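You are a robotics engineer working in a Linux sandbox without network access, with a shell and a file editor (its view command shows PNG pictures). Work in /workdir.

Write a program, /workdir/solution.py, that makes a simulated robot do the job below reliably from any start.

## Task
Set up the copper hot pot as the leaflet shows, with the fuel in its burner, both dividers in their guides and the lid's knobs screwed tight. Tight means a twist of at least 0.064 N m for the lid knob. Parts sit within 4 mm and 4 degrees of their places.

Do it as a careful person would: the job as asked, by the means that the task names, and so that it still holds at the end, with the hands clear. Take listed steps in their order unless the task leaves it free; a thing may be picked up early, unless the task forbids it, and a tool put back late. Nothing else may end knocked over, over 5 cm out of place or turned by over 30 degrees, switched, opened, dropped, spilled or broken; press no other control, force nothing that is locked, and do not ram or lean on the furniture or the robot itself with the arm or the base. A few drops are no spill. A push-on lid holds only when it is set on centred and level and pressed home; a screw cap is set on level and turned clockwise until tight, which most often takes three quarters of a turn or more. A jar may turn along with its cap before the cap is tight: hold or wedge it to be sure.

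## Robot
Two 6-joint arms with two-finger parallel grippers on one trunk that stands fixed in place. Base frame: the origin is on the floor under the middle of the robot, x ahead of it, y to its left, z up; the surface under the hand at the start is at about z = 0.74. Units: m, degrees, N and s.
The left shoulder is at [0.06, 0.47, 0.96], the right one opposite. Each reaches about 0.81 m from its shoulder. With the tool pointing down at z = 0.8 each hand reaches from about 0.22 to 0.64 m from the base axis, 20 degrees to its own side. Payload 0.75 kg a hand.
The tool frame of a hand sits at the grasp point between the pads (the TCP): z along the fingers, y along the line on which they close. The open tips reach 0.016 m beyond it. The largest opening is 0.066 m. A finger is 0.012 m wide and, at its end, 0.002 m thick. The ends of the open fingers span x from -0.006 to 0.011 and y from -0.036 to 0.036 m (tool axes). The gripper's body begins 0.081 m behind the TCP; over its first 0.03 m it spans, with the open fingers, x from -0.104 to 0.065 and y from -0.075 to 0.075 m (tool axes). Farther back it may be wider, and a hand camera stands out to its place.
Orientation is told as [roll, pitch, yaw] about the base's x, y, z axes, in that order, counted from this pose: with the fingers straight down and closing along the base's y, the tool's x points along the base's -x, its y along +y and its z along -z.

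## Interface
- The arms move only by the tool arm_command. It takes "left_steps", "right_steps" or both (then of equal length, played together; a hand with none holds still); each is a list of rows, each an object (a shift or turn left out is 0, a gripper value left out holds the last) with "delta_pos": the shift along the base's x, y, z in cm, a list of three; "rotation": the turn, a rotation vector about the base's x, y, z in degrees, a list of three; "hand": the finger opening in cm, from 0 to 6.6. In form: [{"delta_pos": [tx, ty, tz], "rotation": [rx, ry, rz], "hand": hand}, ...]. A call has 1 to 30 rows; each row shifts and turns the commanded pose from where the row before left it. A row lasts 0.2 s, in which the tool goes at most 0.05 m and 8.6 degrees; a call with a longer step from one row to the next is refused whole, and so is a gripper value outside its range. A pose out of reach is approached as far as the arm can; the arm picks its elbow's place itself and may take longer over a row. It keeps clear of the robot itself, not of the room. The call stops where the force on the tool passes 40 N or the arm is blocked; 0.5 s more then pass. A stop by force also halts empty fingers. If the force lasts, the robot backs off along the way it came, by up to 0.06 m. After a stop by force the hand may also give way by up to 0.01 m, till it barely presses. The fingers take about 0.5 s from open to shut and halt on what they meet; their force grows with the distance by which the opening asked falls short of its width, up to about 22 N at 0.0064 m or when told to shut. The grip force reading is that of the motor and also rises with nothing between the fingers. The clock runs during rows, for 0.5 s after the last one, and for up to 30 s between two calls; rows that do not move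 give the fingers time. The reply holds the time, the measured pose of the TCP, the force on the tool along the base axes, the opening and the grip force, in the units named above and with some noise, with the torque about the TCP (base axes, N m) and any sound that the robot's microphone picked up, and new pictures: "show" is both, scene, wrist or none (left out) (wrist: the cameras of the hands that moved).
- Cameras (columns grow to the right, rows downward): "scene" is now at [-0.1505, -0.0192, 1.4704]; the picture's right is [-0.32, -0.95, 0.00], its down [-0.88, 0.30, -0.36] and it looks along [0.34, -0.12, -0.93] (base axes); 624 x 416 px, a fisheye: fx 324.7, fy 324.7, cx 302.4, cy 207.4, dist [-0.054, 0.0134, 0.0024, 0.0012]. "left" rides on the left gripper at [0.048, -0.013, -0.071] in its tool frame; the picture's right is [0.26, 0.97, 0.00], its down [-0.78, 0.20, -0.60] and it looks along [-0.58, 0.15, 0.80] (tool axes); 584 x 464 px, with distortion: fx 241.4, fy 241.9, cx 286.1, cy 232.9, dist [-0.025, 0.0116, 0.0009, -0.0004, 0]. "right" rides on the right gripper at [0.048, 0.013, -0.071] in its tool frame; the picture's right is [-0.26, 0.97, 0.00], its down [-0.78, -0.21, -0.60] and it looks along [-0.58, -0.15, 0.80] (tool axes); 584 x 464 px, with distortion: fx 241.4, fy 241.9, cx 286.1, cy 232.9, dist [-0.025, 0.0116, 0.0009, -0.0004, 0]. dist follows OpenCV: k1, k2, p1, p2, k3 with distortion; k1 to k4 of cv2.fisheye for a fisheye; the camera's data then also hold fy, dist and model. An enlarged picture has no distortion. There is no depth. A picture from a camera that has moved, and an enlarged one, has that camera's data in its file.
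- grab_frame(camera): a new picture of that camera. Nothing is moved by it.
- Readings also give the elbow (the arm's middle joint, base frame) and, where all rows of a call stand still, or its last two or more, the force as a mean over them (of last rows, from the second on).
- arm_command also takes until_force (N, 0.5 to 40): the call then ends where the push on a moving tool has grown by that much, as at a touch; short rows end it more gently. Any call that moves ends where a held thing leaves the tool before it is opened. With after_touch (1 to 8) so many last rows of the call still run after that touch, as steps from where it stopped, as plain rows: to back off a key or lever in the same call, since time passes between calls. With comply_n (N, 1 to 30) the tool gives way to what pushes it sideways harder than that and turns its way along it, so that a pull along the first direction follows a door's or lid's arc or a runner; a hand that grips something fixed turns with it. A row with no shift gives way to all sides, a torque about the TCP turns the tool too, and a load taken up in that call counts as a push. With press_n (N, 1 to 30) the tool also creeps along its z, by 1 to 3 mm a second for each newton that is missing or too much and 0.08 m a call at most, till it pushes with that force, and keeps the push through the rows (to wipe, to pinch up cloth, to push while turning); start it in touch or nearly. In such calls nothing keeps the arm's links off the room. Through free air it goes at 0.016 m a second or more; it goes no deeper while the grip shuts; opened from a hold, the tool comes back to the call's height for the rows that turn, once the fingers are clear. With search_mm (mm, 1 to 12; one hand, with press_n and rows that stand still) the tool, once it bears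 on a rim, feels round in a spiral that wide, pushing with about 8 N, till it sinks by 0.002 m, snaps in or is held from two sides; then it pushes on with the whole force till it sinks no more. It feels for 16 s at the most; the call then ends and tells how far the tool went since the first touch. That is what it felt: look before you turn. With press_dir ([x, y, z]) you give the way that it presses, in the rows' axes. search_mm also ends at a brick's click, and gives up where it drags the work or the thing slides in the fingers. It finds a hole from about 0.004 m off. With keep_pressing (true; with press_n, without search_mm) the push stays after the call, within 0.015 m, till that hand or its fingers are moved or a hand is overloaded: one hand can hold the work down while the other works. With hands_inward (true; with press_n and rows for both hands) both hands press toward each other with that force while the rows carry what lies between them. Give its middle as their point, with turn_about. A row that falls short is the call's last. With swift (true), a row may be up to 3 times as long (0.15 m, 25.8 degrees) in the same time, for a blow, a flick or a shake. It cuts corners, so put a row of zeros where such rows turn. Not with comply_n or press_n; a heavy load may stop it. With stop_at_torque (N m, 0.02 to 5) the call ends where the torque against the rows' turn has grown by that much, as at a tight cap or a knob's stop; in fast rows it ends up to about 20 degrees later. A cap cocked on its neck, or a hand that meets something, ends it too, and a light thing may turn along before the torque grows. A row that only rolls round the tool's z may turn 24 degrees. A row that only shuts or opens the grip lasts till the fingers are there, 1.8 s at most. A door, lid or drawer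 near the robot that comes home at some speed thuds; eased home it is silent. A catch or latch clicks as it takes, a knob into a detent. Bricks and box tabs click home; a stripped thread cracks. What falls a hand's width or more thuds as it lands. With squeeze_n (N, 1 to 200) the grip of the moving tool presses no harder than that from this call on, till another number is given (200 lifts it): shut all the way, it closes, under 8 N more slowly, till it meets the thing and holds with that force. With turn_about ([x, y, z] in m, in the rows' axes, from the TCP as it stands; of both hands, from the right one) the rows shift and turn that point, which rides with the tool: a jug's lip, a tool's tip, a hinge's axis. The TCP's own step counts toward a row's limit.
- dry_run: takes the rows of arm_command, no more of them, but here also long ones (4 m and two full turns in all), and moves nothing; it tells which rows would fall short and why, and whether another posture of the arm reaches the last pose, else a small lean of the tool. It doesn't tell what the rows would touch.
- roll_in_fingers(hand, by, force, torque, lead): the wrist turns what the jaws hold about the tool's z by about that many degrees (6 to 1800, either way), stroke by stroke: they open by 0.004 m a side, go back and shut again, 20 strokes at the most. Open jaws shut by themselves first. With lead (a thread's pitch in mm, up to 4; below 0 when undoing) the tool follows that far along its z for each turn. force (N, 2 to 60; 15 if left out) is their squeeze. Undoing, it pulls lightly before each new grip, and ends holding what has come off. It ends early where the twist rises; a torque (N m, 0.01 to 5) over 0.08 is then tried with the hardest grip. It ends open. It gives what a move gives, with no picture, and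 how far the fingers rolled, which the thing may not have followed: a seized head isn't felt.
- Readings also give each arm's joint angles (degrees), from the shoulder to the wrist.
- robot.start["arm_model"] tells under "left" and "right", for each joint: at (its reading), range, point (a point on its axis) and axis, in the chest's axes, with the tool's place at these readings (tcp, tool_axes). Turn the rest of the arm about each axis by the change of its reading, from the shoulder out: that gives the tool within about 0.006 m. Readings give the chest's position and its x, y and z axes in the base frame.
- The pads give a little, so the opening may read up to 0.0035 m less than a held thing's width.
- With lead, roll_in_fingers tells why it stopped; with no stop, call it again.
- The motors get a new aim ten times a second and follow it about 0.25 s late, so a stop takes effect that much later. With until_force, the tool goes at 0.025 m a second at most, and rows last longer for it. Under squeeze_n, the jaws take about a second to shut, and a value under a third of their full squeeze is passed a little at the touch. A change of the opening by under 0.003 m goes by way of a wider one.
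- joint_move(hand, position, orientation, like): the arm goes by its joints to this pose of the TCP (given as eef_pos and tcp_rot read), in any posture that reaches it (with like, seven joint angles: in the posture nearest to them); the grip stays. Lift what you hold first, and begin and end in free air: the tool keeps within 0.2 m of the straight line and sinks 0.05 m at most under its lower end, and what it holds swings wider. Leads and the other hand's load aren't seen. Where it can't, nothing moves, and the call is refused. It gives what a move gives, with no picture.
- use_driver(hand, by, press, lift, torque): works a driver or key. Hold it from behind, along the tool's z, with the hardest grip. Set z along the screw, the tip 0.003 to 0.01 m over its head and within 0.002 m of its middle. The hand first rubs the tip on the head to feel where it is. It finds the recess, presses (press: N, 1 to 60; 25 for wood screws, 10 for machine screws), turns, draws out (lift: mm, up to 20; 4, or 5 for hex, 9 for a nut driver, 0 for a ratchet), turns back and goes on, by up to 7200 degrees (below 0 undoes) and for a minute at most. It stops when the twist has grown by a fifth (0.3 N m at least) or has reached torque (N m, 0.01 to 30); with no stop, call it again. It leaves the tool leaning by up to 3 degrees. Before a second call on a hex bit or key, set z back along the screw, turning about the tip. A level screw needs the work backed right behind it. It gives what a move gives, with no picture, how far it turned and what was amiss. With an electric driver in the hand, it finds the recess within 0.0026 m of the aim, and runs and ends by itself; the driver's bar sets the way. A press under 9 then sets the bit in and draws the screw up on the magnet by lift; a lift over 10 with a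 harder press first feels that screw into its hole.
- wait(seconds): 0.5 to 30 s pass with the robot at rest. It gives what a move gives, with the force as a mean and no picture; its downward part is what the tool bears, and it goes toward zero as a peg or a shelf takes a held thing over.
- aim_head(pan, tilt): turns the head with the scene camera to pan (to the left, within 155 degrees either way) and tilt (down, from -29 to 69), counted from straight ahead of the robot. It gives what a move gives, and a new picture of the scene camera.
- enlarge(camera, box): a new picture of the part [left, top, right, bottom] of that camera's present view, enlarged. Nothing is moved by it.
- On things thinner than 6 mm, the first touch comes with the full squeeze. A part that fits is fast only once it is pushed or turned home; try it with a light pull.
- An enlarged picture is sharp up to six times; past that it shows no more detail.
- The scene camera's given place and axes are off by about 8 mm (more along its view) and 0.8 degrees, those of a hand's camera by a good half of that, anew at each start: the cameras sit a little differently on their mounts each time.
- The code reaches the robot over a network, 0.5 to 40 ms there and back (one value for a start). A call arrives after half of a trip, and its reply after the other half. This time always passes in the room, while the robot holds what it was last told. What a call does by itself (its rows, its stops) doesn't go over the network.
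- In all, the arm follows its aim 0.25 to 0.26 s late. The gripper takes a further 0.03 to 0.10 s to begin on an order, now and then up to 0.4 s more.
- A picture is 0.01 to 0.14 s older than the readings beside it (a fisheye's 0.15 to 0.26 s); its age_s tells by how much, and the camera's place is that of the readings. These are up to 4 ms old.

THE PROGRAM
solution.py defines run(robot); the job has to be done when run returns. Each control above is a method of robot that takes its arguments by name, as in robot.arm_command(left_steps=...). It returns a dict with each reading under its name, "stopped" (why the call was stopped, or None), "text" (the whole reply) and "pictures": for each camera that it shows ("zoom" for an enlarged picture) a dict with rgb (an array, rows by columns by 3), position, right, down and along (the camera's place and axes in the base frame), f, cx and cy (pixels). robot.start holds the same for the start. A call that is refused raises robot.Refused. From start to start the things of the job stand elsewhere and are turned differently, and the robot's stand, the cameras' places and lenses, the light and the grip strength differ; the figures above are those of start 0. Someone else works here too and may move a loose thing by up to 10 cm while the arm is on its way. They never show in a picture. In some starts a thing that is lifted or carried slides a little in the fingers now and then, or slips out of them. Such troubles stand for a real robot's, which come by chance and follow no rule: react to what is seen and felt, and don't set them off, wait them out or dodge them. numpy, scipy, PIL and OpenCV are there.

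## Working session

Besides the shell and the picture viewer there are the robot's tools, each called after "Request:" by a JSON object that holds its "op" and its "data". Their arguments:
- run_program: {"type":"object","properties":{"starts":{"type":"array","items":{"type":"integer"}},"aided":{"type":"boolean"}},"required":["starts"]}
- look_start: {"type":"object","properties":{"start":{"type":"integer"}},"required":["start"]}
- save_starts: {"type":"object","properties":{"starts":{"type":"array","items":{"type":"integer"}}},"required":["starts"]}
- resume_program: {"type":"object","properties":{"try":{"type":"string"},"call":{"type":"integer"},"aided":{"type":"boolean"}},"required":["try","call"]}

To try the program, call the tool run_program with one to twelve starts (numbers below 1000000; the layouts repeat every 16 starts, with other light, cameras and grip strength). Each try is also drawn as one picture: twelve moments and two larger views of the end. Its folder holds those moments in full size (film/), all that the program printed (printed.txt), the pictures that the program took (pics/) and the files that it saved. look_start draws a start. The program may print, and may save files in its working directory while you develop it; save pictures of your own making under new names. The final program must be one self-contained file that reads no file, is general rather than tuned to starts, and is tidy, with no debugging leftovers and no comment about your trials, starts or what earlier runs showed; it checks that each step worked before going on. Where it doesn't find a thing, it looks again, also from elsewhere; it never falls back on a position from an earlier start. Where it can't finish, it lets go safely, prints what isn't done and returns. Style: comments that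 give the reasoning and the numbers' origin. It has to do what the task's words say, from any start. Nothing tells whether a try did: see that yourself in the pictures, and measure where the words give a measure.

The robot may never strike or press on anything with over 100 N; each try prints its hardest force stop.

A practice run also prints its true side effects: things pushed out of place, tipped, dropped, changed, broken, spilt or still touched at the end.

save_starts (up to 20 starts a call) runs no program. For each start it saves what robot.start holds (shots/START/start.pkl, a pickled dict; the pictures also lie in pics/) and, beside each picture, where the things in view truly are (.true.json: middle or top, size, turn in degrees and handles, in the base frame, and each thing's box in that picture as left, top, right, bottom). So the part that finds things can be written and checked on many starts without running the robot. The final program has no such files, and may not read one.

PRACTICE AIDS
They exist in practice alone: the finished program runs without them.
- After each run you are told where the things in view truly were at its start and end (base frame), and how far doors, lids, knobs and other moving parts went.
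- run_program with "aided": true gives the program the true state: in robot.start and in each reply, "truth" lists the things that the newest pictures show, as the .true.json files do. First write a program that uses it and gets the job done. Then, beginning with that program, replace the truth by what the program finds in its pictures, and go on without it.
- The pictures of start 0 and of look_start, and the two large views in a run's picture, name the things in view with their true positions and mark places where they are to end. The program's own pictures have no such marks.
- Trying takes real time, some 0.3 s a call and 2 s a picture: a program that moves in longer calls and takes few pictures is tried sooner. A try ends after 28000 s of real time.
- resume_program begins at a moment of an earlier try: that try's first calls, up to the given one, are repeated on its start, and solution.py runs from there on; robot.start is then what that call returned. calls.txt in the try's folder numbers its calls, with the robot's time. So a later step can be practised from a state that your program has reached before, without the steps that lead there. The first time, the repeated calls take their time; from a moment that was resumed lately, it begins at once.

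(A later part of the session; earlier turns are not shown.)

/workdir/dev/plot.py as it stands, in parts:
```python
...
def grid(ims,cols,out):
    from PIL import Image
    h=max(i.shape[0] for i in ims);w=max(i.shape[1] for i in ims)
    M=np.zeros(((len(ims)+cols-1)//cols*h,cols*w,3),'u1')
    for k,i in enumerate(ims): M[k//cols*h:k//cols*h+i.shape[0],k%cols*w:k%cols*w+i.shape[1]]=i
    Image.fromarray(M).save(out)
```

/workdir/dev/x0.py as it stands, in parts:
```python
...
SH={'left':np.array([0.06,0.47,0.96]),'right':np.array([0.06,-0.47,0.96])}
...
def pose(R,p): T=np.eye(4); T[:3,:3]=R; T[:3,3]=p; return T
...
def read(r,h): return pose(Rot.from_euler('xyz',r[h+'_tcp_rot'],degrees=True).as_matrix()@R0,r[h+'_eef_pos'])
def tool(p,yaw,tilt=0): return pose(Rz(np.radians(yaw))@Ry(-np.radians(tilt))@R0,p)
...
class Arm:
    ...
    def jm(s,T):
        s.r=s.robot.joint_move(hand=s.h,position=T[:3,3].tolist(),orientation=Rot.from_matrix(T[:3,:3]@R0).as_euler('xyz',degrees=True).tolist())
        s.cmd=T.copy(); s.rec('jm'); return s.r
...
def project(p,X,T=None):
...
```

```bash
cd /workdir; python3 - <<'E'
import pickle,sys; sys.path.insert(0,'dev')
from plot import *
for s in (0,5):
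    truth,shots=pickle.load(open(f'runs/007_start{s}/shots.pkl','rb'))
    print([(i,x['h'][0],x['name'].split()[-1]) for i,x in enumerate(shots)])
sel=[x for x in shots if x['name']=='copper pot'][:4]+[x for x in shots if x['name']=='broth divider'][:2]
grid([x['pics'][1]['rgb'] for x in sel],3,'pics/m.png')
E
```

```text
[(0, 's', 'all'), (1, 'l', 'base'), (2, 'l', 'base'), (3, 'l', 'base'), (4, 'l', 'stand'), (5, 'l', 'stand'), (6, 'l', 'stand'), (7, 'l', 'pot'), (8, 'l', 'pot'), (9, 'l', 'pot'), (10, 'l', 'pot'), (11, 'l', 'divider'), (12, 'l', 'divider'), (13, 'l', 'divider'), (14, 'l', 'divider'), (15, 'l', 'divider'), (16, 'l', 'divider'), (17, 'l', 'fingers'), (18, 'l', 'fingers'), (19, 'l', 'fingers'), (20, 'l', 'fingers'), (21, 'l', 'fingers'), (22, 'l', 'fingers'), (23, 'r', 'base'), (24, 'r', 'base'), (25, 'r', 'cup'), (26, 'r', 'cup'), (27, 'r', 'cup'), (28, 'r', 'tablet'), (29, 'r', 'tablet'), (30, 'r', 'tablet'), (31, 'r', 'ring'), (32, 'r', 'ring'), (33, 'r', 'ring'), (34, 'r', 'lid'), (35, 'r', 'lid'), (36, 'r', 'lid'), (37, 'r', 'pipe'), (38, 'r', 'pipe'), (39, 'r', 'pipe'), (40, 'r', 'cap'), (41, 'r', 'cap'), (42, 'r', 'cap'), (43, 'r', 'knob'), (44, 'r', 'knob'), (45, 'r', 'fingers'), (46, 'r', 'fingers'), (47, 'r', 'fingers'), (48, 'r', 'fingers'), (49, 'r', 'fingers'), (50, 'r', 'fingers')]
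[(0, 's', 'all'), (1, 'l', 'base'), (2, 'l', 'base'), (3, 'l', 'cup'), (4, 'l', 'cup'), (5, 'l', 'cup'), (6, 'l', 'stand'), (7, 'l', 'stand'), (8, 'l', 'stand'), (9, 'l', 'pot'), (10, 'l', 'pot'), (11, 'l', 'pot'), (12, 'l', 'pot'), (13, 'l', 'divider'), (14, 'l', 'divider'), (15, 'l', 'divider'), (16, 'l', 'divider'), (17, 'l', 'divider'), (18, 'l', 'divider'), (19, 'l', 'fingers'), (20, 'l', 'fingers'), (21, 'l', 'fingers'), (22, 'l', 'fingers'), (23, 'l', 'fingers'), (24, 'l', 'fingers'), (25, 'r', 'tablet'), (26, 'r', 'tablet'), (27, 'r', 'ring'), (28, 'r', 'ring'), (29, 'r', 'ring'), (30, 'r', 'lid'), (31, 'r', 'lid'), (32, 'r', 'lid'), (33, 'r', 'pipe'), (34, 'r', 'pipe'), (35, 'r', 'pipe'), (36, 'r', 'cap'), (37, 'r', 'cap'), (38, 'r', 'cap'), (39, 'r', 'knob'), (40, 'r', 'knob'), (41, 'r', 'knob'), (42, 'r', 'knob'), (43, 'r', 'knob'), (44, 'r', 'fingers'), (45, 'r', 'fingers'), (46, 'r', 'fingers'), (47, 'r', 'fingers'), (48, 'r', 'fingers'), (49, 'r', 'fingers')]
```

View /workdir/pics/m.png

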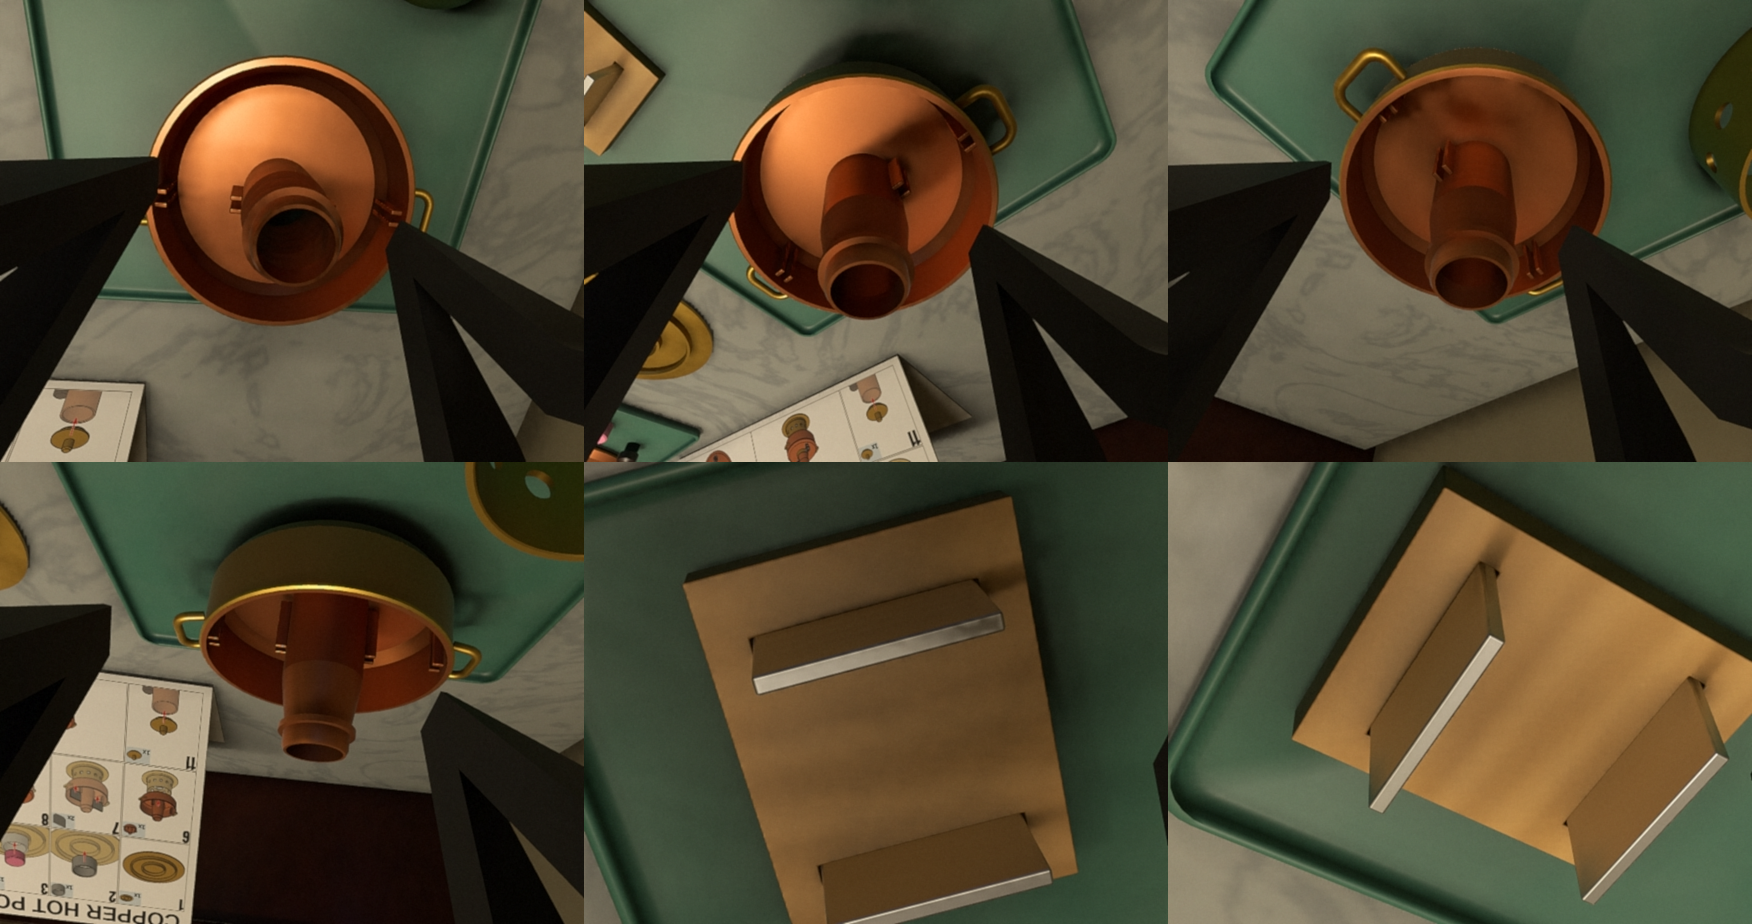

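```bash
cd /workdir; python3 - <<'E'
import pickle,sys; sys.path.insert(0,'dev')
from plot import *
truth,shots=pickle.load(open(f'runs/007_start0/shots.pkl','rb'))
grid([shots[i]['pics'][1]['rgb'][::-1,::-1][:,40:-40] for i in (3,6,27,30,33,36,39,42,44)],3,'pics/m.png')
grid([shots[i]['pics'][0]['rgb'] for i in (45,47,49)],3,'pics/m2.png')
print([shots[i]['opening'] for i in range(45,51)])
E
```

```text
[0.0659, 0.0499, 0.03, 0.0148, 0.0, 0.0659]
```

View /workdir/pics/m.png

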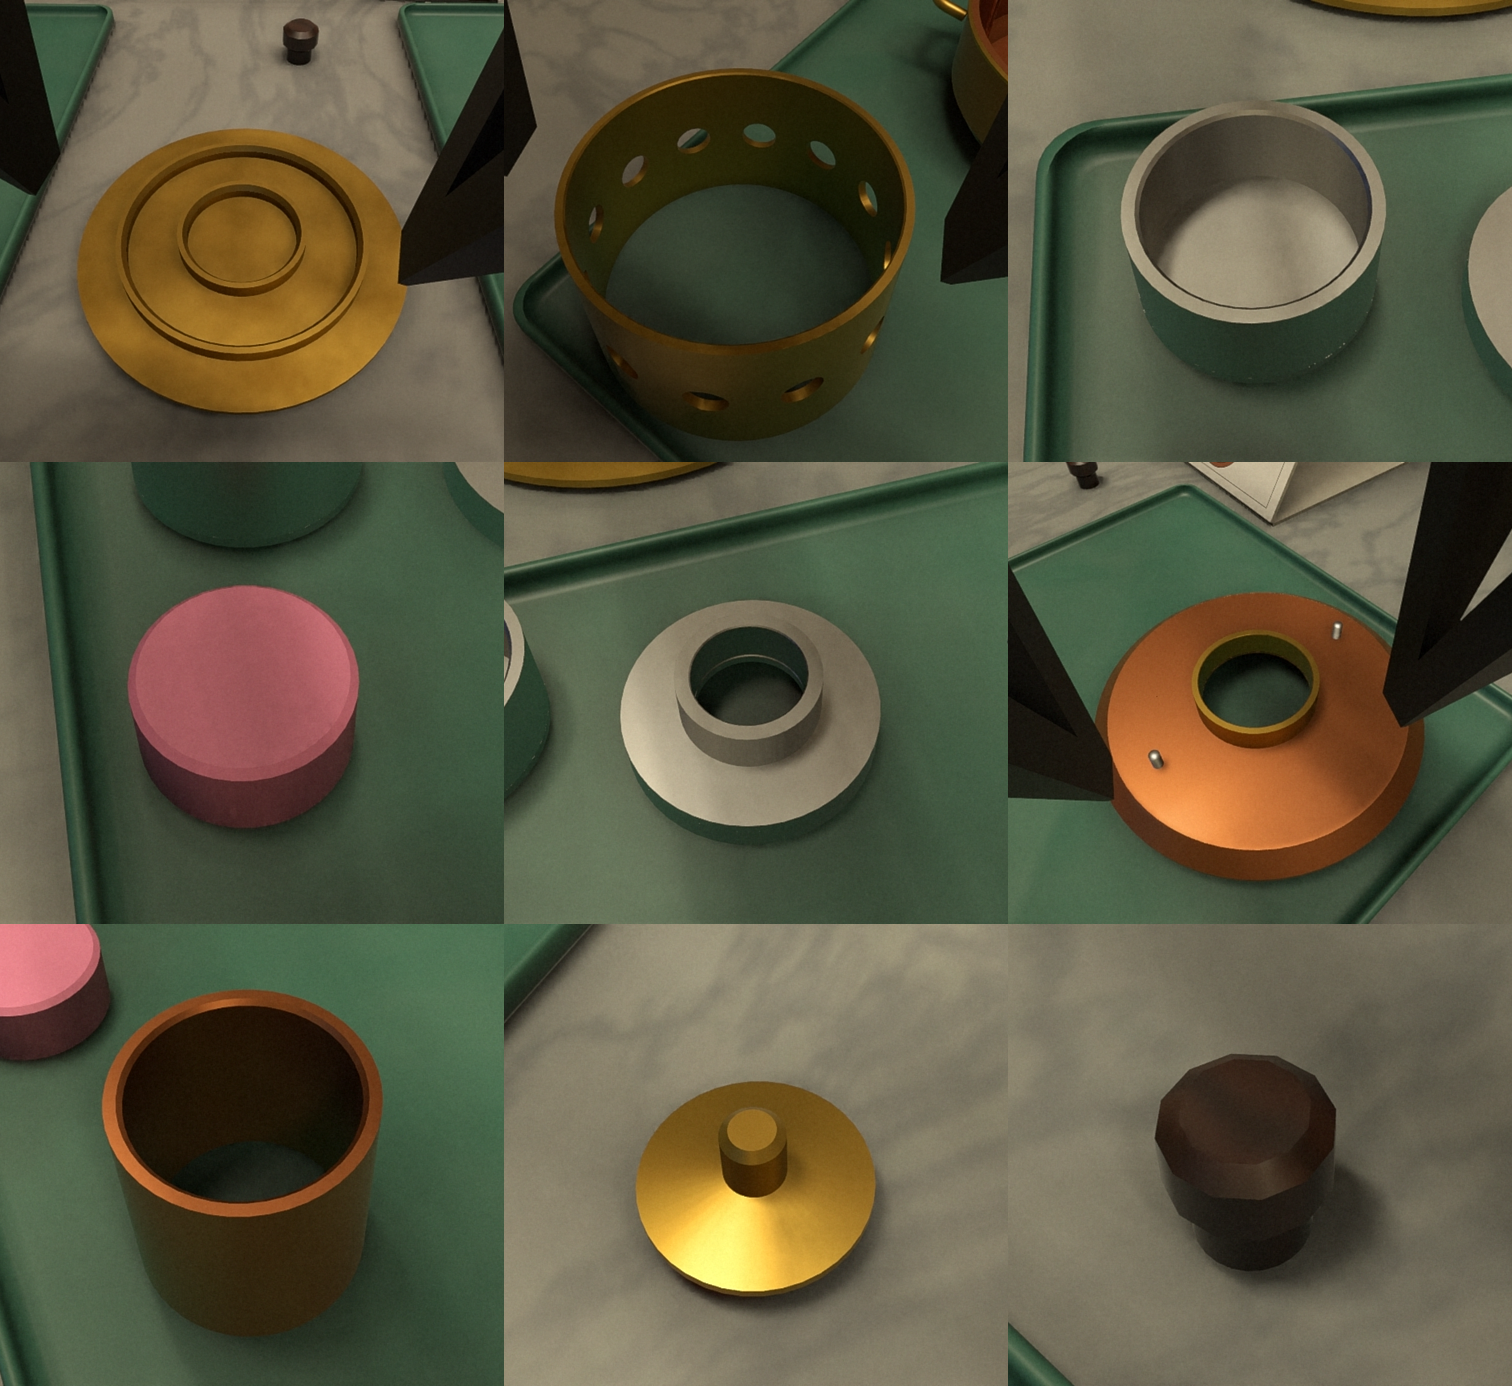

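View /workdir/pics/m2.png

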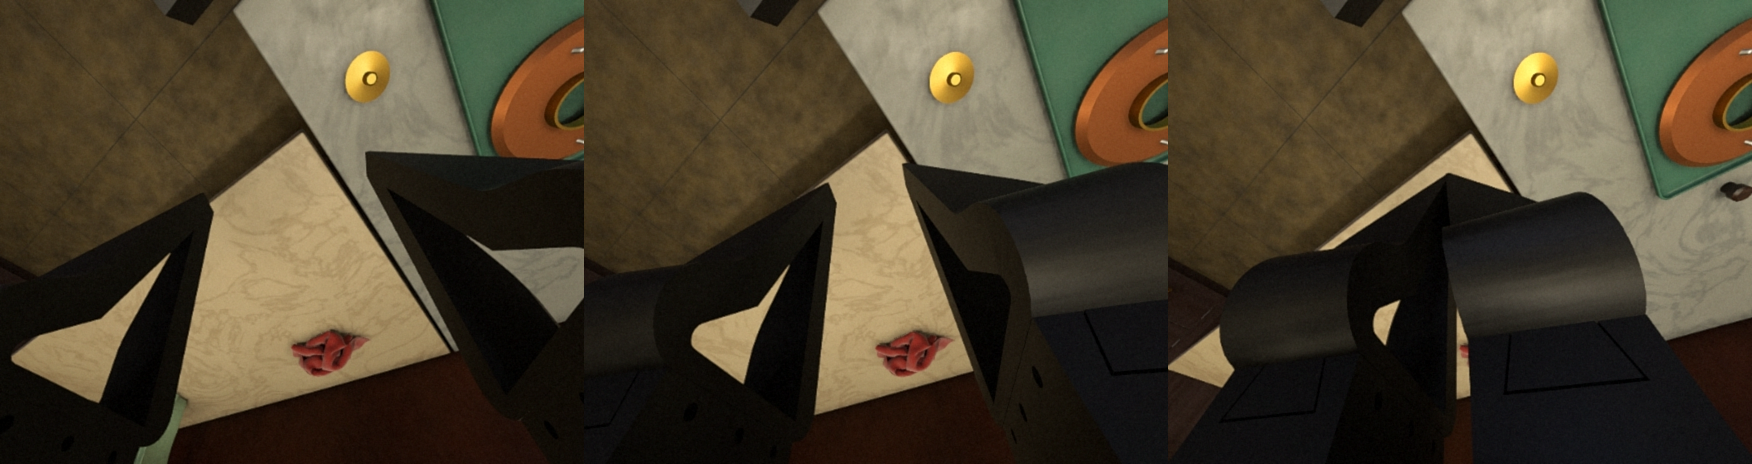

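```bash
cd /workdir
cat > solution.py <<'E'
import sys,time; sys.path.insert(0,'/workdir/dev')
from x0 import *
def run(robot):
    log=[]; shots=[]
    A={h:Arm(robot,h,log) for h in SH}
    park={'left':tool([0.30,0.56,1.02],20),'right':tool([0.30,-0.56,1.02],-20)}
    for h in SH: A[h].jm(park[h])
    p=robot.aim_head(pan=0,tilt=42)['pictures']['scene']
    P=np.array([0.33,0.04,1.10]); d=P-p['position']; d[1]=0; d/=np.linalg.norm(d); z=np.array([0,1.,0])
    for x in (d,np.cross(z,d)):
        T=pose(np.stack([x,np.cross(z,x),z],1),P)
        A['right'].jm(T); r=robot.wait(seconds=2)
        for c,s in ((P-0.04*z,44),(P-0.1*z,90)):
            u=project(p,c)
            shots.append((read(r,'right'),robot.enlarge(camera='scene',box=[int(u[0]-s),int(u[1]-s),int(u[0]+s),int(u[1]+s)])['pictures']['zoom']))
    pickle.dump(shots,open('shots.pkl','wb'))
E
```

```text
(no output)
```

Request:
{"op": "run_program", "data": {"starts": [0], "aided": true}}

```text
start 0: the program ran to its end; ended at 15 s after 11 calls; force stops 0; side effects: none; picture: runs/008_start0/film.png
truly, at the start (base frame, m): hot pot base middle [0.374, 0.026, 0.747], turned -11.0 degrees; burner cup middle [0.306, -0.128, 0.759], turned -90.0 degrees; fuel tablet middle [0.292, -0.196, 0.755], turned -70.0 degrees; flame ring middle [0.378, -0.147, 0.756], turned -2.0 degrees; pot stand middle [0.316, 0.381, 0.778], turned -1.0 degrees; copper pot middle [0.493, 0.29, 0.804], turned -90.0 degrees; broth divider middle [0.292, 0.211, 0.765], turned -90.0 degrees; broth divider middle [0.348, 0.211, 0.765], turned -90.0 degrees; copper lid middle [0.494, -0.295, 0.76], turned -90.0 degrees; chimney pipe middle [0.316, -0.282, 0.77], turned -90.0 degrees; chimney cap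 middle [0.33, -0.477, 0.754], turned 174.0 degrees; lid knob middle [0.536, -0.008, 0.753], turned -102.0 degrees; lid knob middle [0.633, -0.305, 0.753], turned 144.0 degrees; burner tray middle [0.426, -0.24, 0.746], turned -90.0 degrees; pot tray middle [0.421, 0.291, 0.748], turned -90.0 degrees; hot pot leaflet middle [0.721, 0.031, 0.873], turned -94.0 degrees
truly, at the end (base frame, m): hot pot base middle [0.374, 0.026, 0.747], turned -11.0 degrees; burner cup middle [0.306, -0.128, 0.759], turned -90.0 degrees; fuel tablet middle [0.292, -0.196, 0.755], turned -70.0 degrees; flame ring middle [0.378, -0.147, 0.756], turned -2.0 degrees; pot stand middle [0.316, 0.381, 0.778], turned -1.0 degrees; copper pot middle [0.493, 0.29, 0.804], turned -90.0 degrees; broth divider middle [0.292, 0.211, 0.765], turned -90.0 degrees; broth divider middle [0.348, 0.211, 0.765], turned -90.0 degrees; copper lid middle [0.494, -0.295, 0.76], turned -90.0 degrees; chimney pipe middle [0.316, -0.282, 0.77], turned -90.0 degrees; chimney cap middle [0.33, -0.477, 0.754], turned 174.0 degrees; lid knob middle [0.536, -0.008, 0.753], turned -102.0 degrees; lid knob middle [0.633, -0.305, 0.753], turned 144.0 degrees; pot tray middle [0.421, 0.291, 0.748], turned -90.0 degrees
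```

```bash
cd /workdir; python3 - <<'E'
import pickle,sys; sys.path.insert(0,'dev')
from plot import *; from x0 import *
S=pickle.load(open('runs/008_start0/shots.pkl','rb'));ims=[]
for k,(T,p) in enumerate(S):
    ax=1 if k<2 else 0
    s=0.25 if k%2==0 else 0.5; z0=30
    U,V=np.meshgrid(z0-np.arange(640)[::-1]*s,(np.arange(600)-300)*s)
    X=T[:3,3]+U[...,None]*T[:3,2]/1000+V[...,None]*T[:3,ax]/1000
    uv=project(p,X).astype('f4'); im=cv2.remap(p['rgb'],uv[...,0],uv[...,1],cv2.INTER_CUBIC); im=(255*(im/255)**0.55).astype('u1')
    st=10 if k%2==0 else 20
    for z in range(20,-300,-st):
        x=int(639-(z0-z)/s); im[::4,max(x,0)]=(255,255,0); cv2.putText(im,str(z),(x-12,12),0,0.35,(255,0,0))
    for v in range(-140,141,st):
        y=int(300+v/s)
        if 0<=y<600: im[y,::4]=(255,255,0); cv2.putText(im,str(v),(605,y),0,0.35,(255,0,0))
    ims.append(im)
grid(ims,2,'pics/m.png')
E
```

```text
(no output)
```

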